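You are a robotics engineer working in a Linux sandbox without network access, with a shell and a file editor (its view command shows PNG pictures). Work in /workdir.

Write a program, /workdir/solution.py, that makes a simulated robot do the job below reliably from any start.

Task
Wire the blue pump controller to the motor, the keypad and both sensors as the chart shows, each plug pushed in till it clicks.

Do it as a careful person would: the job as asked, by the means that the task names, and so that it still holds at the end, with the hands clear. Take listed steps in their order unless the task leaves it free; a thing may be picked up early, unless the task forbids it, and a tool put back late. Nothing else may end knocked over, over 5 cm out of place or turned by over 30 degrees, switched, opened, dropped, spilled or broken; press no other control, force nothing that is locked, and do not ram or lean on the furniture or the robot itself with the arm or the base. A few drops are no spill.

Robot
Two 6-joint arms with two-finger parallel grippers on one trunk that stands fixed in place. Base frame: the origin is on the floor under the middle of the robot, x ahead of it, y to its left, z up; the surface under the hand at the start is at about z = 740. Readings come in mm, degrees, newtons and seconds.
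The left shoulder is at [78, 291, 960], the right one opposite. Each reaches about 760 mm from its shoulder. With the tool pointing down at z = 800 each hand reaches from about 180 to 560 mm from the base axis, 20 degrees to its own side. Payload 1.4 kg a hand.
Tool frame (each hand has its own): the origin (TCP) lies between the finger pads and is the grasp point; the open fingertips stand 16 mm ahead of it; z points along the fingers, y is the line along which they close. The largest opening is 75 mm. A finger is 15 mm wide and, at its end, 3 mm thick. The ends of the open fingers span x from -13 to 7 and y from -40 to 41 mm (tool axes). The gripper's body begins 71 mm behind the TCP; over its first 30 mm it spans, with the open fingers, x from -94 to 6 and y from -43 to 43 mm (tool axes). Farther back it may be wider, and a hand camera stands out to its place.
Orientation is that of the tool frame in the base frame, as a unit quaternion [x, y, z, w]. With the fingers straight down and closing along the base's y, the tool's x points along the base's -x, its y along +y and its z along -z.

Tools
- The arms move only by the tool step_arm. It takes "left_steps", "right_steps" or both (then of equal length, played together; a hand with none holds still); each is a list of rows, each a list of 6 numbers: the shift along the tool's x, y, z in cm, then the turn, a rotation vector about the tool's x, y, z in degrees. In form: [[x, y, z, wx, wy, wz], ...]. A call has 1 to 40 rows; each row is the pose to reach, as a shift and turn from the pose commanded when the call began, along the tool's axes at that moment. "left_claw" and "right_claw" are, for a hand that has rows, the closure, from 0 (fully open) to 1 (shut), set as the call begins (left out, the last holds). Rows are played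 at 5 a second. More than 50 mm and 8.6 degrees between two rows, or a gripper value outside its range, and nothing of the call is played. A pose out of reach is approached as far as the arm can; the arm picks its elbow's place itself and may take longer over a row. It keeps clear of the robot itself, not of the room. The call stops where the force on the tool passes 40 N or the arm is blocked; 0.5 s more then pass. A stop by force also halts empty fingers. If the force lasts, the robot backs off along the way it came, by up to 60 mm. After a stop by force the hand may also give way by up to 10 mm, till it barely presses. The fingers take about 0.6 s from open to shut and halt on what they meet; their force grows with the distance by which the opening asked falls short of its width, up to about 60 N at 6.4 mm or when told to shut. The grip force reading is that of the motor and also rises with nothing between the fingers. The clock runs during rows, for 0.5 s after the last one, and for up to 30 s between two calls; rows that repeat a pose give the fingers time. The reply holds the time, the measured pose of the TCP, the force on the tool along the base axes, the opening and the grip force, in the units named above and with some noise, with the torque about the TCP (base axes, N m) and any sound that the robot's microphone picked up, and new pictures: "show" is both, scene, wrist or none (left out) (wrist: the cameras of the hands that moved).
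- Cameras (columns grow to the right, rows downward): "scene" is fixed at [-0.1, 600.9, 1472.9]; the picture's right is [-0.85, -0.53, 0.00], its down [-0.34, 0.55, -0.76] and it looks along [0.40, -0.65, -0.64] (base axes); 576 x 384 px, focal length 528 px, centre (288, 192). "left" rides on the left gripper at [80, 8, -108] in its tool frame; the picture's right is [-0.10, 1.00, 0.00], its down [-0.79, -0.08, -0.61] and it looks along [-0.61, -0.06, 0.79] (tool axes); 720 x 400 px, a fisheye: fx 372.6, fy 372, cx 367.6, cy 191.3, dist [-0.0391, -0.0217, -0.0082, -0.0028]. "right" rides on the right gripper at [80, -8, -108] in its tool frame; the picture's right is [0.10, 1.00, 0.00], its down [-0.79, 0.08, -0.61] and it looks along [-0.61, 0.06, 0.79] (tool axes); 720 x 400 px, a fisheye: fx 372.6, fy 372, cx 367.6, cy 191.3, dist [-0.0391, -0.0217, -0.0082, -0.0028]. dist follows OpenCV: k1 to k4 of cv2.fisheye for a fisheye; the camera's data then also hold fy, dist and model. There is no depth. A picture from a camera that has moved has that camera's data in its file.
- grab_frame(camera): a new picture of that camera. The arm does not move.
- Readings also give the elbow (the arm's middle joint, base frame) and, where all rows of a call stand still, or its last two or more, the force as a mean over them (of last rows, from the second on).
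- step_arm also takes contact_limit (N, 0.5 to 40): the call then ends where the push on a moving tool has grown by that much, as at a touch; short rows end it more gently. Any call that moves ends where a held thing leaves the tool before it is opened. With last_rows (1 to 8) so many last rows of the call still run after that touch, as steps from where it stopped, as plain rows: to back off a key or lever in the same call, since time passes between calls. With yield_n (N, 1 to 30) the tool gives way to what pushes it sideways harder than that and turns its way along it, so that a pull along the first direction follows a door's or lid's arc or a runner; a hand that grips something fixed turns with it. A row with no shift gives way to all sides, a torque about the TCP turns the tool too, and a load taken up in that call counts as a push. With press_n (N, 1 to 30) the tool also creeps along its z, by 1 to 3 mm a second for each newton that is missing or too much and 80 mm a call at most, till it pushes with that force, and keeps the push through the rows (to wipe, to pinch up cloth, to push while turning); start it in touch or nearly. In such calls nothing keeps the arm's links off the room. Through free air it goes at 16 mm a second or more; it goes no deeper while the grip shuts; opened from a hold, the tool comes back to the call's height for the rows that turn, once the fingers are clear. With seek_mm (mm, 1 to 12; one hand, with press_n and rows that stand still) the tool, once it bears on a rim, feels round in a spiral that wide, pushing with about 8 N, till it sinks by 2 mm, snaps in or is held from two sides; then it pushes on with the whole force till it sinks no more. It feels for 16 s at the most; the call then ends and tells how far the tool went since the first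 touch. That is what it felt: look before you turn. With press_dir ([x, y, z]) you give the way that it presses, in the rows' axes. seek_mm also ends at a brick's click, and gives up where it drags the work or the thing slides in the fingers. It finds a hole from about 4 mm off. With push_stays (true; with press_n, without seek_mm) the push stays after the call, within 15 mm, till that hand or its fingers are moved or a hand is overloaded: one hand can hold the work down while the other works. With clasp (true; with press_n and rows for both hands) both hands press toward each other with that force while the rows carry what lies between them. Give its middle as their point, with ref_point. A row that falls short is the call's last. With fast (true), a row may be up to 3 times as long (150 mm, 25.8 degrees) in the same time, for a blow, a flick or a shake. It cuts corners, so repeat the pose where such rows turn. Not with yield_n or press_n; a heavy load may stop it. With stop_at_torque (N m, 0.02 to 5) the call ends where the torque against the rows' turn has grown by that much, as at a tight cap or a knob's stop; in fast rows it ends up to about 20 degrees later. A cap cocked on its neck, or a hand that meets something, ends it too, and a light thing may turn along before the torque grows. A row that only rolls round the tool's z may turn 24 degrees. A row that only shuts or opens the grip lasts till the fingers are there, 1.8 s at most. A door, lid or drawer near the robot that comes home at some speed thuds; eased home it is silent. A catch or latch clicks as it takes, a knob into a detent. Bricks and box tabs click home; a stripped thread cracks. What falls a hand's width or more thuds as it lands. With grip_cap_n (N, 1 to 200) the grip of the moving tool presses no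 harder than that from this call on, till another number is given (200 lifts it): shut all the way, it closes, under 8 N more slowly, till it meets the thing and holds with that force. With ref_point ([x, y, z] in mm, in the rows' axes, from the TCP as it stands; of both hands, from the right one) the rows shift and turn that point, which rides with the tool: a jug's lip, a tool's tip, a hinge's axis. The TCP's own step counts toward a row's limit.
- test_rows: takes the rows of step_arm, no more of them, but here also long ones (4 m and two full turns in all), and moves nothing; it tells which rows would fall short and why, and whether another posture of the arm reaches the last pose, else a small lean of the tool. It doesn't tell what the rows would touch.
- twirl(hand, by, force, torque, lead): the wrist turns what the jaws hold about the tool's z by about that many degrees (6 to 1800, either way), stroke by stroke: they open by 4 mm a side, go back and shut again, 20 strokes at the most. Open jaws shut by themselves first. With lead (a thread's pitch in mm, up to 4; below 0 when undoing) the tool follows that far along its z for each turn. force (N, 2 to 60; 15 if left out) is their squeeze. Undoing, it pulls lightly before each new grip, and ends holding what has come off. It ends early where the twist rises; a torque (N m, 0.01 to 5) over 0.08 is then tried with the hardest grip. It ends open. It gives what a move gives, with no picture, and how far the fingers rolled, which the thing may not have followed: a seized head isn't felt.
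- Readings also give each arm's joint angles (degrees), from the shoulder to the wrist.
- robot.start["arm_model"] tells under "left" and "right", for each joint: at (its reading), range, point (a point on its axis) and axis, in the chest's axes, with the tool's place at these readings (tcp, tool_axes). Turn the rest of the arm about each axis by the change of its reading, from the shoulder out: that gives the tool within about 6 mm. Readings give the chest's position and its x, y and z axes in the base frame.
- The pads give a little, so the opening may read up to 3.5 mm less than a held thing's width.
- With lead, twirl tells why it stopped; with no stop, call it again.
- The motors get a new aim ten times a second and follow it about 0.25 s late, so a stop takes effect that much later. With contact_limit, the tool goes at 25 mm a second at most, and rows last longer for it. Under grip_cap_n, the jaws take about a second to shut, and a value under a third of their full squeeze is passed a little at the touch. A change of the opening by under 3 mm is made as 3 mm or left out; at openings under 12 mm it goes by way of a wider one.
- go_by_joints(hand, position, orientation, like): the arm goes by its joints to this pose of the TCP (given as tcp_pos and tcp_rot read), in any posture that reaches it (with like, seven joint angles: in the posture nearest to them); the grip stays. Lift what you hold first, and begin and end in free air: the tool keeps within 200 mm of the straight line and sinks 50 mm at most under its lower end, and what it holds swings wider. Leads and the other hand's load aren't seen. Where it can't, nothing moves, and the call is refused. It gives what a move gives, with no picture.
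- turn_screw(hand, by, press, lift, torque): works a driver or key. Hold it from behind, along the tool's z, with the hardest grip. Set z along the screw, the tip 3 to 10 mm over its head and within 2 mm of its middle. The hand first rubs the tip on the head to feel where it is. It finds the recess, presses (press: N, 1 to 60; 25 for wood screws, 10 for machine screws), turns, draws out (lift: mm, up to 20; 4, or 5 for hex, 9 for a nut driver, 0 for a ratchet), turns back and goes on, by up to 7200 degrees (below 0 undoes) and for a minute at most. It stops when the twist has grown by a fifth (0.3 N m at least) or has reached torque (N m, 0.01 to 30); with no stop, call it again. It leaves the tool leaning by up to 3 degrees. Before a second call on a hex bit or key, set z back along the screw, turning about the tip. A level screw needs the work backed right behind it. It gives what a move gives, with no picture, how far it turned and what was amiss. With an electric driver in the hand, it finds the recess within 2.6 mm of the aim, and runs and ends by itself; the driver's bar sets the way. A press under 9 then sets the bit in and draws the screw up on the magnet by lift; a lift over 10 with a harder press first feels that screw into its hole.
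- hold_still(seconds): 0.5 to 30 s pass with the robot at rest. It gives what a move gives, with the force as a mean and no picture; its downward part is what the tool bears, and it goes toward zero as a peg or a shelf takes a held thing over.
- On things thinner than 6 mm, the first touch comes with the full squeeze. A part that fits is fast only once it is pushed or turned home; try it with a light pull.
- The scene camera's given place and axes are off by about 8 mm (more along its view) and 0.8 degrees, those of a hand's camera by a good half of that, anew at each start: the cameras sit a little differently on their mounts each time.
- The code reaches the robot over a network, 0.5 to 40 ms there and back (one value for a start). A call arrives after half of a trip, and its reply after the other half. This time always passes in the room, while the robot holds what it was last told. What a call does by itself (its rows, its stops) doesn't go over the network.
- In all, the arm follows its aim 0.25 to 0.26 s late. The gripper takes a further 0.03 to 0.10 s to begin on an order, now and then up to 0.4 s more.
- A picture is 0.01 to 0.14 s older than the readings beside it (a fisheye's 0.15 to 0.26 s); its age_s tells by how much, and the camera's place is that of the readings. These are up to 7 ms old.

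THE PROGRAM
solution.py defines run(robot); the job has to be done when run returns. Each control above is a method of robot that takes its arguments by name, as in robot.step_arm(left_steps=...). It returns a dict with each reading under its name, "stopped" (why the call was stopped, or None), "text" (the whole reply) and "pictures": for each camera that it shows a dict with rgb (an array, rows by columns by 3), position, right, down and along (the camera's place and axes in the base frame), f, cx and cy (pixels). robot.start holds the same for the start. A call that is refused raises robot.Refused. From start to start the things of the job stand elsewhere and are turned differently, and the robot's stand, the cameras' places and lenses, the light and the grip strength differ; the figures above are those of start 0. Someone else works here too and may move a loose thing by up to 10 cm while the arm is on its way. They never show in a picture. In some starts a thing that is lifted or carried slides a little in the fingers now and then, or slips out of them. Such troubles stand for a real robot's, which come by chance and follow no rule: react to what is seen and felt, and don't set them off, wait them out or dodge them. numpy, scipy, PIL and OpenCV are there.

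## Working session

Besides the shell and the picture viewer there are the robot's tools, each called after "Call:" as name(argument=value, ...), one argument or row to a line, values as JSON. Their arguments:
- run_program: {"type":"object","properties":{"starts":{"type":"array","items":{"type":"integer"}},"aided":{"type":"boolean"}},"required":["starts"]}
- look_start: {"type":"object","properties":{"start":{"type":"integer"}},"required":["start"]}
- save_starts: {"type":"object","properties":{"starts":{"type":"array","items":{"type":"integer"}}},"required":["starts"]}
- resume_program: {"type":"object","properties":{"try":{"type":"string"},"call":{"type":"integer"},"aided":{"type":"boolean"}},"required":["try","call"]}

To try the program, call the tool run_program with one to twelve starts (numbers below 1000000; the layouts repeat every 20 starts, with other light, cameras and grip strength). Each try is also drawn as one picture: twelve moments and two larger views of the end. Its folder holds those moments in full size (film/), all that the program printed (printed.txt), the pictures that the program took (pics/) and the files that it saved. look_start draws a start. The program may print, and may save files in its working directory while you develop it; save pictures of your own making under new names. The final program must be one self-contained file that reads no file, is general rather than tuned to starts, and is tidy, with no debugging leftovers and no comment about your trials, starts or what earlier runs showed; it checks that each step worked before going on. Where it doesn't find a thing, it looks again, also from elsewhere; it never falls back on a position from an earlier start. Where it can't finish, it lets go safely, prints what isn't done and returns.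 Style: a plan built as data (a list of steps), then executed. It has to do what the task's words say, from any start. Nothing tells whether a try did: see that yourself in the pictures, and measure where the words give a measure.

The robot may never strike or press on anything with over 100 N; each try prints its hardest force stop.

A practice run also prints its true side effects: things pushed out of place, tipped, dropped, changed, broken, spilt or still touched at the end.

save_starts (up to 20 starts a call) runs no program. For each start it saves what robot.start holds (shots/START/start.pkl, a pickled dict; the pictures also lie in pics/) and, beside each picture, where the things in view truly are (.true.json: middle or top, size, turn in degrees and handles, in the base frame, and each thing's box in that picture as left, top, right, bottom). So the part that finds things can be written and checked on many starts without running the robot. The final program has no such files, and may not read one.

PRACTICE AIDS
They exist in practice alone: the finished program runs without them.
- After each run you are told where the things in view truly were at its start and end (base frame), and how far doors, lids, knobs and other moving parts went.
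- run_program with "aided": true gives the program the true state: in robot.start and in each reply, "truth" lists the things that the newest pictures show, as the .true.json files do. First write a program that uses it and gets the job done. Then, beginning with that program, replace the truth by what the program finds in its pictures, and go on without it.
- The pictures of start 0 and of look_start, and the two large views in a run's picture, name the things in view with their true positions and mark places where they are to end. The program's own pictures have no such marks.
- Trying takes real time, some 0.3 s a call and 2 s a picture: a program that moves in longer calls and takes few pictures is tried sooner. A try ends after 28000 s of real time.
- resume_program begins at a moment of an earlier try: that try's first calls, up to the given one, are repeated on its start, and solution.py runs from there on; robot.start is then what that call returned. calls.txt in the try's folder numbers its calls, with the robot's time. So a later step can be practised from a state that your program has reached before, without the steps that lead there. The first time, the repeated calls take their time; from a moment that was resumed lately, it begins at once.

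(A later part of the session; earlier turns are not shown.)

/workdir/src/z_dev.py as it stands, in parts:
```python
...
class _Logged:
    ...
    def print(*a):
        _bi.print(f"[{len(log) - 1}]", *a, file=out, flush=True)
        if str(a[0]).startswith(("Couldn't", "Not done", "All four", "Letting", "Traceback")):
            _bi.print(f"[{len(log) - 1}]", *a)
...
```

View /workdir/tmp/pv.png

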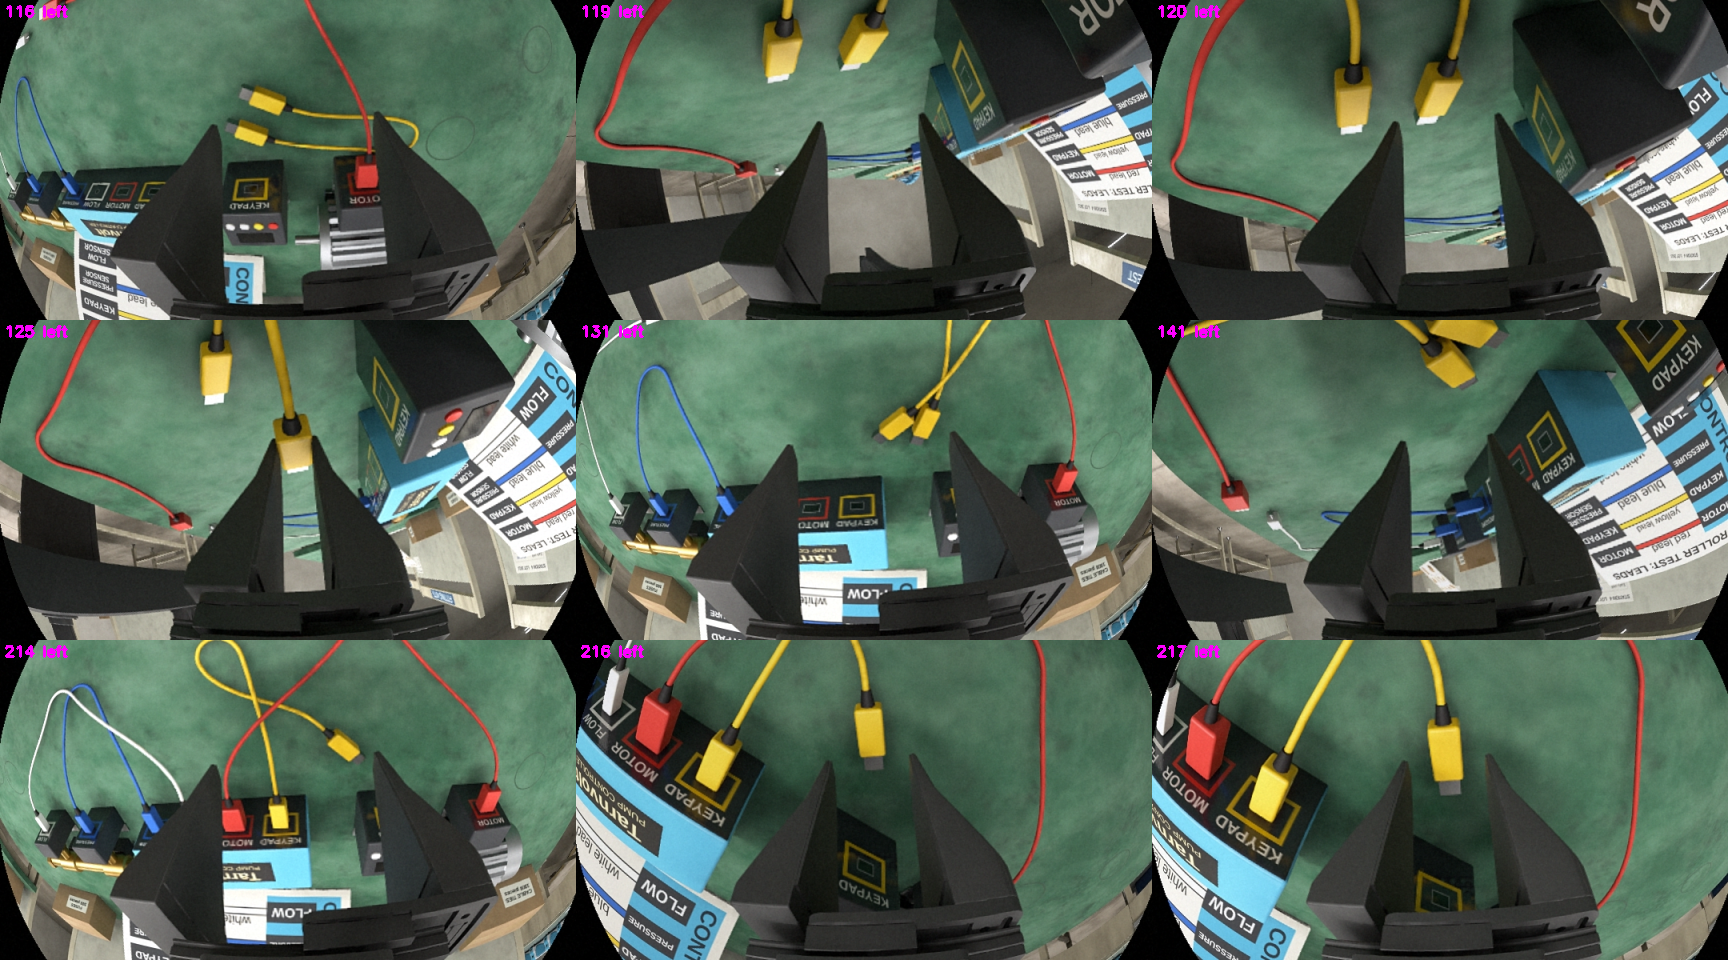

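```bash
cd /workdir && cat src/b_things.py
```

```text
# ---------------------------------------------------------------- the equipment

TABLE = 740.0
SOCKET_HEIGHT = 45.0
PLUG_LENGTH = 32.0              # of a plug's body, without nose and sleeve
SLEEVE_LENGTH = 10.0
CORNER = 2.0                    # radius of a plug's edges


@dataclass(frozen=True)
class Lead:
    width: float
    height: float
    nose: float
    keyed: bool
    plug_mix: tuple
    frame_mix: tuple


LEADS = {
    "red": Lead(22, 16, 12, True, (1, -0.8, -0.2), (1, -0.5, -0.3)),
    "yellow": Lead(16, 14, 12, True, (1, 0, -1), (0.6, 0.5, -0.6)),
    "blue": Lead(14, 14, 10, False, (-0.3, -0.9, 1.2), (-0.5, -0.2, 1)),
    "white": Lead(14, 14, 10, False, (0.6, -0.2, 0.4), (0.33, 0.33, 0.33)),
}


@dataclass(frozen=True)
class Device:
    sockets: dict               # colour of a socket's frame: its place to the left of the middle
    frame: tuple                # half width and half height of the frames
    foot: float                 # half length of the straight part of the lower front edge
    bulk: tuple                 # its blocks: where each begins behind the front, its half width and its top


DEVICES = {
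    "controller": Device({"yellow": 72, "red": 24, "white": -24, "blue": -72}, (16.5, 13.5), 92, ((0, 98, 33),)),
    "motor": Device({"red": 0}, (16.1, 13.1), 20, ((0, 29, 33), (28, 75, 68))),
    "keypad": Device({"yellow": 0}, (16.4, 13.3), 26, ((0, 32, 42),)),
    "pressure sensor": Device({"blue": 0}, (15.8, 12.8), 18, ((0, 24, 36),)),
    "flow sensor": Device({"white": 0}, (15.8, 12.8), 18, ((0, 24, 36),)),
}
FRAME_BAR = 3.0
CONTROLLER_TOP = 31.6           # above the sockets
FOOT = 43.5                     # how far below the sockets the rounded lower edges are seen
MAT_MIX = (-0.3, 1.1, 0)
FINGER_HULL = ((7, -1.5, 18), (7, 5, 18), (-6, -1.5, 18), (7, 28, -38), (-30, 36, -45), (-45, -1.5, -25), (7, -1.5, -50))
PALM = (6, 0, -45)


def device_outline(name):
    """A device's front; x points into it, and the origin is level with its sockets."""
    device = DEVICES[name]
    (w, h), foot = device.frame, device.foot
    lines = [((0, -foot, -FOOT), (0, foot, -FOOT), (0, 0, -1), MAT_MIX, 0, int(foot / 2.5))]
    if name == "controller":
        lines.append(((0, -foot, CONTROLLER_TOP), (0, foot, CONTROLLER_TOP), (0, 0, 1), (0, 0.5, 0.5), 0, 30))
    for colour, y in device.sockets.items():
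        mix = LEADS[colour].frame_mix
        for s in (-1, 1):
            lines.append(((0, y - w + 2.5, s * h), (0, y + w - 2.5, s * h), (0, 0, 1), mix, FRAME_BAR, 12))
            lines.append(((0, y + s * w, 2.5 - h), (0, y + s * w, h - 2.5), (0, 1, 0), mix, FRAME_BAR, 10))
    return Outline.of(lines)


def finger_outline(opening):
    """The ends of both fingers as the hand's camera sees them, in the tool's frame."""
    lines = []
    for s in (-1, 1):
        for a, b, across, count in (((6.15, 0.7, 16), (6.15, 2.5, 16), (0, 0, 1), 5),
                                    ((6.15, 3.2, 14), (6.15, 7.05, -8), (0, s, 0), 14),
                                    ((5.15, 0, 15.5), (-4, 0, 15.7), (0, -s, 0), 7),
                                    ((-6, 0, 14), (-15, 0, 4), (0, -s, 0), 7)):
            a, b = ((x, s * (opening / 2 + y), z) for x, y, z in (a, b))
            lines.append((a, b, across, MAT_MIX, 0, count))
    return Outline.of(lines)


def plug_corners(colour, inset=0.0):
    lead = LEADS[colour]
    half = np.array([PLUG_LENGTH, lead.width, lead.height]) / 2 - inset
    return np.array([(x, y, z) for x in (-1, 1) for y in (-1, 1) for z in (-1, 1)]) * half


def plug_hull(colour, T, margin):
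    """The corners of a box round a plug at T, with its nose and its sleeve."""
    corners = plug_corners(colour, -margin)
    corners[:, 0] += np.where(corners[:, 0] > 0, LEADS[colour].nose, -SLEEVE_LENGTH)
    return apply(T, corners)


def plug_outline(colour, T):
    """The rim of a plug's body as the camera sees it at the pose T; x points to the nose."""
    eye = inverse(T)[:3, 3]
    corners = plug_corners(colour, CORNER)
    edges = np.array([(i, i + bit) for i in range(8) for bit in (1, 2, 4) if not i & bit])
    a, b = corners[edges.T]
    out = unit(np.cross(a - eye, b - eye))
    out *= np.sign((out * a).sum(1))[:, None]
    on_rim = ((corners - a[:, None]) * out[:, None]).sum(2).max(1) < 1e-6
    counts = np.linalg.norm(np.cross(b - a, unit(a - eye)), axis=1).astype(int).clip(2)
    return Outline.of([(a[i] + CORNER * out[i], b[i] + CORNER * out[i], -out[i], LEADS[colour].plug_mix, 0, counts[i])
                       for i in np.flatnonzero(on_rim)])


def colourfulness(rgb):
    """How much of each lead's colour the pixels hold."""
    r, g, b = np.moveaxis(rgb, -1, 0)
    low, high = rgb.min(-1), rgb.max(-1)
    return {"red": r - np.maximum(g, b), "yellow": np.minimum(r, g) - b,
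            "blue": b - np.maximum(r, 0.8 * g), "white": 1.5 * low - 0.5 * high}


def colour_masks(rgb):
    """The pixels that show each lead's colour, the black of the sleeves and the green mat."""
    rgb = cv2.GaussianBlur(rgb, (0, 0), 0.8)
    r, g, b = np.moveaxis(rgb, -1, 0)
    green = (g > 1.15 * r) & (g > 1.05 * b) & (g > 40)
    mat_r, mat_g, _ = np.median(rgb[green], axis=0) if green.any() else (80, 120, 90)
    low, high = rgb.min(-1), rgb.max(-1)
    pale = 1 - 0.45 * (1 - mat_r / mat_g)
    masks = {"red": (r > 1.5 * g) & (r > 1.45 * b) & (r > 0.4 * mat_g),
             "yellow": (np.minimum(r, g) > 1.4 * b) & (g > 0.66 * r) & (r > 0.9 * g) & (r > 0.7 * mat_g),
             "blue": (b > 1.28 * g) & (b > 1.5 * r) & (b > 0.45 * mat_g),
             "white": (r > pale * g) & (low > 0.76 * high) & (low > 0.7 * mat_g),
             "black": (high < 0.62 * mat_g) & (g < 1.2 * r + 4),
             "mat": (r < pale * g) & (b < 1.05 * g) & (g > 0.4 * mat_g)}
    return {name: mask.astype(np.float32) for name, mask in masks.items()}


def find_frames(picture, camera):
    """The coloured frames of the sockets in a picture, as (colour, place)."""
    ty, tz = np.meshgrid(np.arange(-24.0, 25), np.arange(-19.0, 20))
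    templates = [np.clip(2 - abs(np.maximum(abs(ty) - 16.3, abs(tz - slope * ty) - 13.3)), 0, 1).astype(np.float32)
                 for slope in (-0.1, 0, 0.1)]
    y, z = np.meshgrid(camera[1, 3] - np.arange(-330.0, 330), TABLE + SOCKET_HEIGHT - np.arange(-55.0, 55))
    hits = []
    for x in camera[0, 3] + np.geomspace(130, 400, 26):
        wall = np.stack([np.full_like(y, x), y, z], -1)
        front = picture.sample(picture.project(apply(inverse(camera), wall)))
        for colour, amount in colourfulness(front).items():
            for template in templates:
                likeness = cv2.matchTemplate(amount, template, cv2.TM_CCOEFF_NORMED)
                plain = template - template.mean()
                likeness[cv2.matchTemplate(amount, plain / (plain ** 2).sum(), cv2.TM_CCORR) < 20] = 0
                peaks = (likeness > 0.68) & (likeness == cv2.dilate(likeness, np.ones((15, 15))))
                hits += [(likeness[i, j], colour, wall[i + 19, j + 24]) for i, j in zip(*np.nonzero(peaks))]
    frames = []
    for _, colour, place in sorted(hits, key=lambda hit: -hit[0]):
        way = unit(place - camera[:3, 3])
        if all(np.linalg.norm(way - unit(other - camera[:3, 3])) > 0.05 for _, other in frames):
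            frames.append((colour, place))
    return frames


def fit_plug(picture, colour, parent, guess, spread, span, noise=0.7, roll=0.0):
    """Fits a plug's body to a picture. `parent` is the pose, seen from the camera, of the frame that
    the guess is given in; `spread` tells how far the guess may be off, in its own axes, and `noise`
    how far the rim may be, in pixels. The plug may be rolled about its length from the guess.
    Gives the plug's pose in that frame and the share of its rim that was found there."""
    def placed(x):
        return guess @ from_vector(x) @ turn(x=roll)

    def seen(x):
        return parent @ placed(x)

    x, information = np.zeros(6), np.diag(1 / np.square(spread, dtype=float))
    offset = picture.search(plug_outline(colour, seen(x)), seen(x), span)
    for turn_number, reach in enumerate((5, 4, 3, 2, 2)):
        first = turn_number == 0
        match = picture.match(plug_outline(colour, seen(x)), seen(x), reach, offset * first, colour)
        if len(match.points) < 8:
            return placed(0 * x), 0.0
        for scale in (100 if first else 4, 2):
            x, _ = solve(lambda v: match.errors(picture, seen(v)) / noise, x, np.zeros(6), information, scale)
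    return placed(x), picture.match(plug_outline(colour, seen(x)), seen(x), 2, colour=colour).share


def body_likeness(picture, colour, T):
    """How well a plug's colour fills its rim, and ends there, at the pose T seen from the camera."""
    rim, inward, _ = picture.draw(plug_outline(colour, T), T)
    margin = 1.5 * max(1, picture.focal[0] / np.linalg.norm(T[:3, 3]))
    inside, outside = (picture.sample(rim + inward * margin * s, picture.masks[colour]).mean() for s in (1, -1))
    return float(inside - outside)


def fit_seated(picture, camera, colour, seat):
    """How well a picture shows a plug in a socket, and how far it stands out: that is, where the
    line of sight to it meets the socket's level."""
    view, fits = inverse(camera), [(0.0, 0.0)]
    for out in (0, 5, 10):
        T, share = fit_plug(picture, colour, view, seat @ shift(x=-out), (3, 1, 0.7, 1, 1.5, 1.5), 5)
        eye, middle = apply(inverse(seat), [camera[:3, 3], T[:3, 3]])
        inside, beside, _ = middle - middle[2] * (eye - middle) / (eye[2] - middle[2])
        if inside < 3 and abs(beside) < 3:
            fits.append((share + body_likeness(picture, colour, view @ T), -inside))
    return max(fits)


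def tail_likeness(picture, colour, T):
    """How well a black sleeve and a cord bear out which end of a plug at T is its rear."""
    behind = np.r_[np.linspace(4, 8, 5), np.linspace(3, 11, 5) + SLEEVE_LENGTH] + PLUG_LENGTH / 2
    pixels = picture.project(apply(T, np.outer(behind, (-1, 0, 0))))
    around = pixels[5:, None] + [(-1, 0), (1, 0), (0, -1), (0, 1)]
    return float(picture.sample(pixels[:5], picture.masks["black"]).mean()
                 + picture.sample(around, picture.masks[colour]).max(1).mean()) / 2


@dataclass
class Plug:
    """A plug that lies on the mat."""
    colour: str
    pose: np.ndarray
    score: float

    @property
    def place(self):
        return self.pose[:3, 3]


def roll_of(T):
    return float(np.degrees(np.arctan2(T[2, 1], T[2, 2])))


def lying_pose(colour, place, yaw, roll=0.0):
    lead, T = LEADS[colour], turn(z=yaw) @ turn(x=roll)
    return shift(place[0], place[1], TABLE + abs(T[2, 1:3]) @ (lead.width, lead.height) / 2) @ T


def fit_lying(picture, camera, colour, place, yaw, span, noise):
    """Fits a plug that lies near a place: flat, or rolled over by a twist in its cord.
    Gives its pose, the share of its rim that was found and how well its colour fills the rim."""
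    view, period, fits = inverse(camera), 180 if LEADS[colour].keyed else 90, []
    for roll in range(0, period, 30):
        T, share = fit_plug(picture, colour, view, level(lying_pose(colour, place, yaw, roll)),
                            (6, 6, 1.5, 10 if roll else 2, 3, 10), span, noise, roll)
        body = body_likeness(picture, colour, view @ T)
        fits.append((share + body - 0.2 * bool(roll), T @ turn(x=-period * round(roll_of(T) / period)), share, body))
        if share + body > 1.6:
            break
    return max(fits, key=lambda fit: fit[0])[1:]


def turned_round(T):
    return shift(*T[:3, 3]) @ turn(z=180) @ shift(*-T[:3, 3]) @ T


def plug_seeds(picture, camera, colour, front):
    """Places on the mat, short of x = front, where a picture shows a patch of a plug's colour and size."""
    lead, cell, (eye_x, eye_y, eye_z) = LEADS[colour], 1.5, camera[:3, 3]
    sight = min(2.2 * (eye_z - TABLE) + 80, 420)
    x, y = np.meshgrid(np.arange(min(eye_x - sight, front - 10), front, cell), np.arange(eye_y - sight, eye_y + sight, cell))
    mat = np.stack([x, y, np.full_like(x, TABLE + lead.height / 2)], -1)
    pixels = picture.project(apply(inverse(camera), mat))
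    plan = (picture.sample(pixels, picture.masks[colour]) > 0.5) & picture.contains(pixels) & (np.hypot(x - eye_x, y - eye_y) < sight)
    bodies = cv2.morphologyEx(plan.astype(np.uint8), cv2.MORPH_OPEN, cv2.getStructuringElement(cv2.MORPH_ELLIPSE, (7, 7)))
    count, labels, stats, _ = cv2.connectedComponentsWithStats(bodies)
    seeds = []
    for label in range(1, count):
        area = stats[label, cv2.CC_STAT_AREA] * cell ** 2
        if 220 < area < 5000:
            patch = mat[labels == label]
            middle = patch.mean(0)
            seeds.append(middle)
            if area > 1.7 * PLUG_LENGTH * lead.width:
                axes = np.linalg.svd(patch - middle, full_matrices=False)[2]
                seeds += [patch[(patch - middle) @ axis * s > 0].mean(0) for axis in axes[:2] for s in (-1, 1)]
    return seeds


def find_plugs(picture, camera, colour, front):
    """The plugs of one colour that a picture shows on the mat, the surest first."""
    view, plugs = inverse(camera), []

    def merit(T):
        corners = picture.project(apply(view @ T, plug_corners(colour, 2.5)))
        return picture.sample(corners, picture.masks[colour]).mean() + tail_likeness(picture, colour, view @ T)

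    for seed in plug_seeds(picture, camera, colour, front):
        yaw = max(range(0, 360, 10), key=lambda angle: merit(lying_pose(colour, seed, angle)))
        T, share, body = fit_lying(picture, camera, colour, seed, yaw, 3, 0.7)
        tail, T = max(((tail_likeness(picture, colour, view @ U), U) for U in (T, turned_round(T))), key=lambda pair: pair[0])
        if share > 0.5 and body > 0.55 and tail > 0.3:
            plugs.append(Plug(colour, T, share + body + 0.5 * tail))
    return distinct(plugs)


def distinct(plugs):
    kept = []
    for plug in sorted(plugs, key=lambda p: -p.score):
        if all(np.linalg.norm(plug.place - other.place) > 13 for other in kept):
            kept.append(plug)
    return kept
```

```bash
cd /workdir && cat src/a_geom.py src/d_survey.py; cat rp.py dev.py
```

```text
"""Wires the pump controller to the motor, the keypad and both sensors.

The hand cameras find the sockets and, on the way, calibrate the arms against them. Each plug is
found on the mat, taken from behind with a leaning hand, measured in the grip, lined up with its
socket and pushed in till it clicks.

Lengths are in mm, angles in degrees, forces in N. Poses are 4 x 4 matrices.
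"""
from collections import Counter
from dataclasses import dataclass, replace
from functools import cached_property
from itertools import product

import cv2
import numpy as np
from scipy.ndimage import gaussian_filter1d
from scipy.spatial.transform import Rotation


# ---------------------------------------------------------------- geometry

def pose(position=(0, 0, 0), rotation=None):
    T = np.eye(4)
    T[:3, 3] = position
    if rotation is not None:
        T[:3, :3] = rotation
    return T


def inverse(T):
    return pose(-T[:3, :3].T @ T[:3, 3], T[:3, :3].T)


def apply(T, points):
    return np.asarray(points, float) @ T[:3, :3].T + T[:3, 3]


def turn(x=0.0, y=0.0, z=0.0):
    return pose(rotation=cv2.Rodrigues(np.radians([x, y, z]))[0])


def shift(x=0.0, y=0.0, z=0.0):
    return pose((x, y, z))


def from_vector(v):
    """The pose for a shift and a rotation vector."""
    return shift(*v[:3]) @ turn(*v[3:])


def to_vector(T):
    return np.r_[T[:3, 3], Rotation.from_matrix(T[:3, :3]).as_rotvec(degrees=True)]


def heading(T):
    """The direction of a pose's x axis, seen from above."""
    return float(np.degrees(np.arctan2(T[1, 0], T[0, 0])))


def level(T):
    """The upright pose with the same place and heading."""
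    return shift(*T[:3, 3]) @ turn(z=heading(T))


def wrap(angle):
    return (angle + 180) % 360 - 180


def unit(v):
    return v / (np.linalg.norm(v, axis=-1, keepdims=True) + 1e-12)


def solve(residuals, x, mean, information, scale):
    """One robust Gauss-Newton step under a Gaussian prior. Gives the state and its information."""
    r = residuals(x)
    J = np.array([(residuals(x + 1e-3 * e) - r) / 1e-3 for e in np.eye(len(x))]).T
    w = 1 / (1 + (r / scale) ** 2)
    H = information + J.T @ (J * w[:, None])
    return x - np.linalg.solve(H, J.T @ (w * r) + information @ (x - mean)), H


# ---------------------------------------------------------------- pictures

@dataclass
class Outline:
    """Points on a thing's visible lines, in its own frame. Where width is 0 the line is an edge
    whose colour mix rises toward `across`; else it is a bar of that width, bright in the mix."""
    points: np.ndarray
    along: np.ndarray
    across: np.ndarray
    mix: np.ndarray
    width: np.ndarray

    @staticmethod
    def of(lines):
        """From lines given as (start, end, across, mix, width, number of points)."""
        rows = []
        for a, b, across, mix, width, count in lines:
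            way = np.subtract(b, a, dtype=float)
            points = a + np.outer((np.arange(count) + 0.5) / count, way)
            rows.append(np.hstack([points, np.tile([*unit(way), *across, *mix, width], (count, 1))]))
        rows = np.vstack(rows)
        return Outline(rows[:, :3], rows[:, 3:6], rows[:, 6:9], rows[:, 9:12], rows[:, 12])

    def part(self, chosen):
        return Outline(*(column[chosen] for column in vars(self).values()))


@dataclass
class Match:
    """Where an outline's points were found in a picture."""
    points: np.ndarray
    pixels: np.ndarray
    normals: np.ndarray
    share: float

    def errors(self, picture, T):
        return ((picture.project(apply(T, self.points)) - self.pixels) * self.normals).sum(1)


class Picture:
    """A picture of a hand's fisheye camera. Poses passed in are in the camera's frame."""

    def __init__(self, data):
        self.rgb = np.asarray(data["rgb"], np.float32)
        self.focal = np.array([data["f"], data["fy"]])
        self.centre = np.array([data["cx"], data["cy"]])
        self.dist = np.asarray(data["dist"])
        axes = np.array([data["right"], data["down"], data["along"]]).T
        self.read_pose = pose(data["position"], Rotation.from_matrix(axes).as_matrix())

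    @cached_property
    def masks(self):
        return colour_masks(self.rgb)

    @cached_property
    def smooth(self):
        return cv2.GaussianBlur(self.rgb, (0, 0), 1.0)

    def radius(self, angle):
        k, a = self.dist, angle * angle
        return angle * (1 + a * (k[0] + a * (k[1] + a * (k[2] + a * k[3]))))

    def project(self, points):
        r = np.hypot(points[..., 0], points[..., 1]) + 1e-9
        angle = np.minimum(np.arctan2(r, points[..., 2]), 1.3)
        return points[..., :2] * (self.radius(angle) / r)[..., None] * self.focal + self.centre

    def contains(self, pixels, margin=4):
        size = np.array(self.rgb.shape[1::-1])
        return (((pixels > margin) & (pixels < size - margin)).all(-1)
                & (np.linalg.norm(pixels - self.centre, axis=-1) < 345))

    def sample(self, pixels, image=None, method=cv2.INTER_LINEAR):
        flat = np.ascontiguousarray(pixels, np.float32).reshape(len(pixels), -1, 2)
        image = self.rgb if image is None else image
        values = cv2.remap(image, flat, None, method, borderMode=cv2.BORDER_REPLICATE)
        return values.reshape(pixels.shape[:-1] + image.shape[2:])

    def draw(self, outline, T):
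        """An outline's pixels, its normals there and the half widths of its bars."""
        points, R = apply(T, outline.points), T[:3, :3]
        pixels = self.project(points)
        tangent = self.project(points + 0.1 * outline.along @ R.T) - pixels
        normals = unit(tangent[:, ::-1] * [-1, 1])
        scale = ((self.project(points + 0.1 * outline.across @ R.T) - pixels) * normals).sum(1) * 10
        return pixels, normals * np.sign(scale)[:, None], outline.width * abs(scale) / 2

    def search(self, outline, T, span):
        """The shift in pixels, up to span, at which the outline fits best."""
        pixels, normals, half = self.draw(outline, T)
        steps = np.arange(-span, span + 1.0)
        shifts = np.stack(np.meshgrid(steps, steps), -1).reshape(-1, 2)

        def value(offset):
            at = (pixels + normals * offset[:, None])[:, None] + shifts
            return (self.sample(at, self.smooth) * outline.mix[:, None]).sum(-1)

        above, below = value(half + 2), value(-half - 2)
        response = np.where(half[:, None] > 0, value(half * 0) - np.maximum(above, below), above - below)
        score = np.tanh(response[self.contains(pixels)] / 40).sum(0)
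        return shifts[np.argmax(score - 0.02 * np.linalg.norm(shifts, axis=1))]

    def match(self, outline, T, reach, offset=(0, 0), colour=None):
        """Finds the outline's lines within reach pixels of where the pose puts them.
        With a colour, edges count for little where that colour goes on outside them."""
        pixels, normals, half = self.draw(outline, T)
        pixels = pixels + offset
        step, pad = 0.25, np.ceil(min(half.max(), 12) + 4)
        line = np.arange(-reach - pad, reach + pad + 0.01, step)
        profile = self.sample(pixels[:, None] + normals[:, None] * line[:, None], method=cv2.INTER_CUBIC)
        slope = gaussian_filter1d((profile * outline.mix[:, None]).sum(-1), 3.2, order=1) / step
        places = np.arange(-reach, reach + 0.01, step)
        rows = np.arange(len(pixels))

        def slope_at(at):
            index = np.stack(np.broadcast_arrays((at - line[0]) / step, rows[:, None]), -1)
            return self.sample(index, slope.astype(np.float32))

        flank = np.where(half > 0, np.maximum(half, 1.2), 0)[:, None]
        rise, fall = slope_at(places - flank), -slope_at(places + flank)
        score = np.where(flank > 0, np.sqrt(rise.clip(0) * fall.clip(0)), rise)
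        peaks = np.zeros_like(score)
        peaks[:, 1:-1] = score[:, 1:-1] * (score[:, 1:-1] >= np.maximum(score[:, :-2], score[:, 2:]))
        if colour:
            outside = pixels[:, None] + normals[:, None] * (places - 2.5)[:, None]
            peaks *= 1 - 0.85 * self.sample(outside, self.masks[colour])
        best = peaks.argmax(1)
        found = (peaks.max(1) > 5) & self.contains(pixels) & ((half == 0) | (half > 0.8))
        best = best.clip(1, len(places) - 2)
        a, b, c = (score[rows, best + i] for i in (-1, 0, 1))
        at = places[best] + step * 0.5 * (a - c) / np.minimum(a - 2 * b + c, -1e-6)
        return Match(outline.points[found], (pixels + normals * at[:, None])[found], normals[found],
                     float((found & (abs(at) < 1)).mean()))


# ---------------------------------------------------------------- where things truly are

JOINT_SPREAD = 2.0              # of the joints' errors that stay
SLACK_SPREAD = 0.12             # of those that change as the arm moves
MOUNT_SPREAD = (3, 3, 5.5, 0.3, 0.3, 0.3)
SIGHT = 380.0                   # farther devices are too small in a picture to be measured


def covered(picture, arm, shapes=()):
    """The pixels that the hand covers, or one of the convex shapes, given in the base's frame."""
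    fingers = [apply(arm.tool, [(x, s * (arm.opening / 2 + y), z) for x, y, z in FINGER_HULL]) for s in (-1, 1)]
    mask = np.zeros(picture.rgb.shape[:2], np.uint8)
    for shape in [*fingers, *shapes]:
        rim = picture.project(apply(inverse(arm.camera), shape)).astype(np.int32)
        cv2.fillConvexPoly(mask, cv2.convexHull(rim), 1)
    mask[int(picture.project(apply(inverse(arm.mount), PALM))[1]):] = 1
    return mask


class Survey:
    """A Kalman filter over the devices' places, the arms' joint errors and the cameras' mounts."""

    def __init__(self, arms):
        self.parts, spreads = {}, []
        for key, spread in ([(name, (300, 300, 0.5)) for name in DEVICES]
                            + [((arm.side, part), spread) for arm in arms for part, spread in
                               (("joints", [JOINT_SPREAD] * 6), ("slack", [SLACK_SPREAD] * 6), ("mount", MOUNT_SPREAD))]):
            self.parts[key] = slice(len(spreads), len(spreads) + len(spread))
            spreads += spread
        self.state = np.zeros(len(spreads))
        self.covariance = np.diag(np.square(spreads, dtype=float))
        yaws = [self.parts[name].start + 2 for name in DEVICES]
        self.covariance[np.ix_(yaws, yaws)] += 4.0 ** 2
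        self.arms = arms
        self.given_mounts = {arm.side: arm.mount for arm in arms}
        self.last_joints = {arm.side: arm.joints for arm in arms}
        self.found, self.occupied = set(), set()

    def device(self, name, state=None):
        x, y, yaw = (self.state if state is None else state)[self.parts[name]]
        return shift(x, y, TABLE + SOCKET_HEIGHT) @ turn(z=yaw)

    def socket(self, name, colour):
        """A socket's mouth; x points into it."""
        return self.device(name) @ shift(y=DEVICES[name].sockets[colour])

    def seat(self, name, colour):
        """The pose of a plug that is home."""
        return self.socket(name, colour) @ shift(x=-PLUG_LENGTH / 2)

    def mount(self, arm, state):
        return self.given_mounts[arm.side] @ from_vector(state[self.parts[arm.side, "mount"]])

    def joint_error(self, arm, state):
        return state[self.parts[arm.side, "joints"]] + state[self.parts[arm.side, "slack"]]

    def view(self, arm, state):
        """The base as the arm's camera sees it."""
        joints = arm.true_joints - arm.error + self.joint_error(arm, state)
        return inverse(arm.forward(joints) @ self.mount(arm, state))

    def adopt(self, state, information=None):
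        self.state = state
        if information is not None:
            self.covariance = np.linalg.inv(information)
        for arm in self.arms:
            arm.error, arm.mount = self.joint_error(arm, state), self.mount(arm, state)

    def age(self, arm):
        """Forgets the slack by as much as the arm has moved since its last picture."""
        kept = np.ones(len(self.state))
        kept[self.parts[arm.side, "slack"]] = 0.95 * np.exp(-abs(arm.joints - self.last_joints[arm.side]).max() / 15)
        self.covariance = self.covariance * np.outer(kept, kept) + np.diag((1 - kept ** 2) * SLACK_SPREAD ** 2)
        self.last_joints[arm.side] = arm.joints
        self.adopt(self.state * kept)

    def fit_mount(self, arm, picture):
        """Finds the camera's place on the hand from its view of the fingers. Gives whether it did."""
        outline, part = finger_outline(arm.opening), self.parts[arm.side, "mount"]
        prior, fits = np.diag(1 / np.square(MOUNT_SPREAD)), []

        def tool(v):
            return inverse(self.given_mounts[arm.side] @ from_vector(v))

        for depth in (-10, -5, 0, 5, 10):
            v = np.array([0, 0, depth, 0, 0, 0.0])
            offset = picture.search(outline, tool(v), 30)
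            for scales, reach in (((100, 3), 4), ((3, 3), 4), ((3, 3), 3), ((3, 3), 3)):
                match, offset = picture.match(outline, tool(v), reach, offset), (0, 0)
                for scale in scales if len(match.points) > 10 else ():
                    v, information = solve(lambda u: match.errors(picture, tool(u)) / 0.6, v, 0 * v, prior, scale)
            if match.share > 0.6:
                fits.append((match.share, v, information))
        if fits:
            _, self.state[part], information = max(fits, key=lambda fit: fit[0])
            self.covariance[part, part] = np.linalg.inv(information)
            self.adopt(self.state)
        return bool(fits)

    def discover(self, arm, picture):
        """Picks out devices by their sockets: the controller has four in a row, each other one has one.
        Gives whether the controller was in view."""
        frames = find_frames(picture, arm.camera)
        eye, sockets = arm.camera[:3, 3], DEVICES["controller"].sockets

        def row(seed_colour, seed):
            level = [(colour, place, eye + (place - eye) * (seed[0] - eye[0]) / (place[0] - eye[0]))
                     for colour, place in frames]
            return [("controller", colour, place) for colour, place, at in level
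                    if np.linalg.norm(at - seed - (0, sockets[colour] - sockets[seed_colour], 0)) < 14]

        sightings = max((row(*frame) for frame in frames), key=len, default=[])
        if len(sightings) < 3:
            return False
        middle = np.mean([place[1] - sockets[colour] for _, colour, place in sightings])
        for name, device in DEVICES.items():
            sightings += [(name, colour, place) for colour, place in frames if name != "controller"
                          and colour in device.sockets and abs(place[1] - middle) > 125][:1]
        pixels = picture.project(apply(inverse(arm.camera), [place for _, _, place in sightings]))
        for name, colour, place in sightings:
            if name not in self.found:
                self.state[self.parts[name]][:2] = place[0], place[1] - DEVICES[name].sockets[colour]
                self.found.add(name)

        def errors(state):
            places = [apply(self.device(name, state), (0, DEVICES[name].sockets[colour], 0)) for name, colour, _ in sightings]
            return (picture.project(apply(self.view(arm, state), places)) - pixels).ravel() / 2

        state, prior = self.state, np.linalg.inv(self.covariance)
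        for scale in (100, 100, 10, 3):
            state, information = solve(errors, state, self.state, prior, scale)
        self.adopt(state, information)
        return True

    def refine(self, arm, picture, held=()):
        """Fits the fronts of the known devices to a picture. Gives, for each, the share that was seen."""
        self.age(arm)
        outlines, offsets = {}, {}
        plugs = [apply(self.seat(name, colour), plug_corners(colour, -1.5)) for name, colour in self.occupied]
        hidden = covered(picture, arm, [*plugs, *held])
        for name in sorted(self.found):
            outline, T = device_outline(name), self.view(arm, self.state) @ self.device(name)
            pixels, eye = picture.draw(outline, T)[0], inverse(T)[:3, 3]
            visible = picture.contains(pixels) & (picture.sample(pixels, hidden, cv2.INTER_NEAREST) == 0)
            if visible.sum() > 15 and unit(eye)[0] < -0.45 and np.linalg.norm(eye) < SIGHT:
                outlines[name] = outline.part(visible)
                offsets[name] = picture.search(outlines[name], T, 9)
        state, prior, matches = self.state, np.linalg.inv(self.covariance), {}

        def errors(state):
            view = self.view(arm, state)
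            return np.concatenate([match.errors(picture, view @ self.device(name, state)) for name, match in matches.items()])

        for reach, scales in ((4, (5, 2)), (3, (1.5,)), (2, (1,))):
            view = self.view(arm, state)
            matches = {name: picture.match(outline, view @ self.device(name, state), reach, offsets.pop(name, (0, 0)))
                       for name, outline in outlines.items()}
            if sum(len(match.points) for match in matches.values()) < 15:
                return {}
            for scale in scales:
                state, information = solve(errors, state, self.state, prior, scale)
        self.adopt(state, information)
        return {name: match.share for name, match in matches.items()}
# replay helper: runs a run's own code on its log, with hooks
import pickle,numpy as np
np.set_printoptions(precision=2,suppress=True,linewidth=200)
def load(run):
    folder='/workdir/runs/'+run
    log=pickle.load(open(folder+'/log.pkl','rb'))
    class R:
        Refused=KeyError
        start,n=log[0][2],0
        def __getattr__(self,name):
            def call(**k):
                R.n+=1
                return log[R.n][2]
            return call
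    g={'__name__':'__main__'}
    exec(open(folder+'/solution.py').read(),g)
    g['print']=lambda *a:None; g['dump']=lambda *a:None
    return g,R,log
import pickle,json,time,sys,glob
exec(''.join(open(f).read() for f in sorted(glob.glob('/workdir/src/[a-y]_*.py'))))
np.set_printoptions(precision=2,suppress=True,linewidth=190)
from mont import mont
class Fake:
    def __init__(s,start): s.start=start
def bgr(p): return np.ascontiguousarray(p.rgb[...,::-1].astype(np.uint8))
def dots(im,px,col=(255,0,255),k=1,o=(0,0)):
    for a in (np.asarray(px).reshape(-1,2)-o+.5)*k-.5: cv2.circle(im,tuple(np.round(a).astype(int)),1 if k>1.5 else 0,col,-1)
def crop(p,box,k): return cv2.resize(bgr(p)[box[1]:box[3],box[0]:box[2]],None,fx=k,fy=k,interpolation=cv2.INTER_CUBIC)
def ray(p,uv):
    m=(np.asarray(uv,float)-p.centre)/p.focal; d=np.linalg.norm(m,axis=-1)+1e-9
    t=np.linspace(0,1.3,600); t=np.interp(d,p.radius(t),t)
    return np.concatenate([m*(np.sin(t)/d)[...,None],np.cos(t)[...,None]],-1)
def rebuild(run,upto=None,disc=3):
    """Runs the estimator over a log; yields (i, arm, picture, survey, reply)."""
    L=pickle.load(open(f'/workdir/runs/{run}/log.pkl','rb')); f=Fake(L[0][2])
    arms={h:Arm(f,h) for h in('left','right')}; S=Survey(list(arms.values())); n={'left':0,'right':0}
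    for h,a in arms.items(): S.fit_mount(a,Picture(f.start['pictures'][h]))
    for i,(name,k,r) in enumerate(L[1:upto],1):
        if 'left_tcp_pos' not in r: continue
        h='left' if 'left_steps' in k else 'right'; a=arms[h]; a.read(r); p=None
        if h in r['pictures']:
            p=Picture(r['pictures'][h]); n[h]+=1
            if n[h]<=disc and len(S.found)<5: S.discover(a,p)
            S.refine(a,p)
        yield i,a,p,S,r
```

```bash
cd /workdir && ls runs/033_start63 runs/033_start63/film; python3 -c "
import cv2
a=cv2.imread('start0/pics/000_scene.png'); print(a.shape)
cv2.imwrite('tmp/a.png',cv2.resize(a,None,fx=3,fy=3,interpolation=cv2.INTER_CUBIC))"
```

```text
runs/033_start63:
calls.txt
film
film.png
log.pkl
map017.png
map018.png
map043.png
map044.png
map068.png
map069.png
map094.png
map095.png
map119.png
map120.png
map141.png
map142.png
map164.png
map165.png
map186.png
map187.png
map216.png
map217.png
map226.png
map227.png
out.txt
pics
printed.txt
solution.py

runs/033_start63/film:
00_0s.png
01_26s.png
02_66s.png
03_94s.png
04_122s.png
05_159s.png
06_210s.png
07_272s.png
08_340s.png
09_426s.png
10_564s.png
11_676s.png
(384, 576, 3)
```

View /workdir/runs/033_start63/film.png

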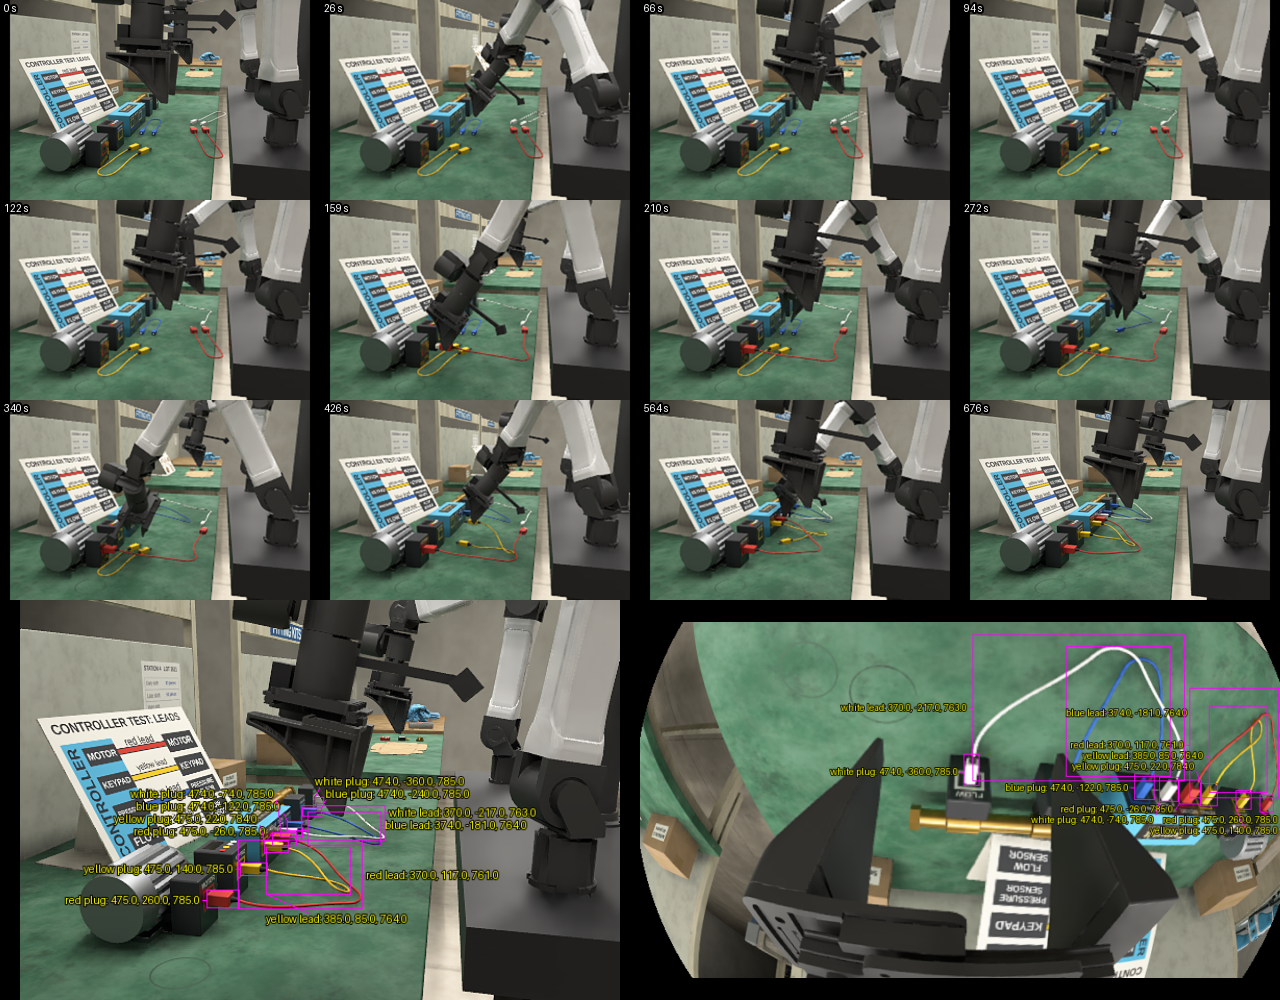

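```bash
cd /workdir && python3 -c "
import cv2,numpy as np
a=cv2.imread('runs/033_start63/film/11_676s.png'); print(a.shape)
b=cv2.imread('runs/033_start63/film/07_272s.png')
h,w=a.shape[:2]
f=lambda a:cv2.resize(np.clip(255*(a[int(.15*h):int(.65*h),int(.33*w):int(.7*w)]/255.)**.6,0,255).astype(np.uint8),None,fx=4,fy=4,interpolation=cv2.INTER_CUBIC)
cv2.imwrite('tmp/a.png',np.hstack([f(a),f(b)]))"
```

```text
(400, 640, 3)
```

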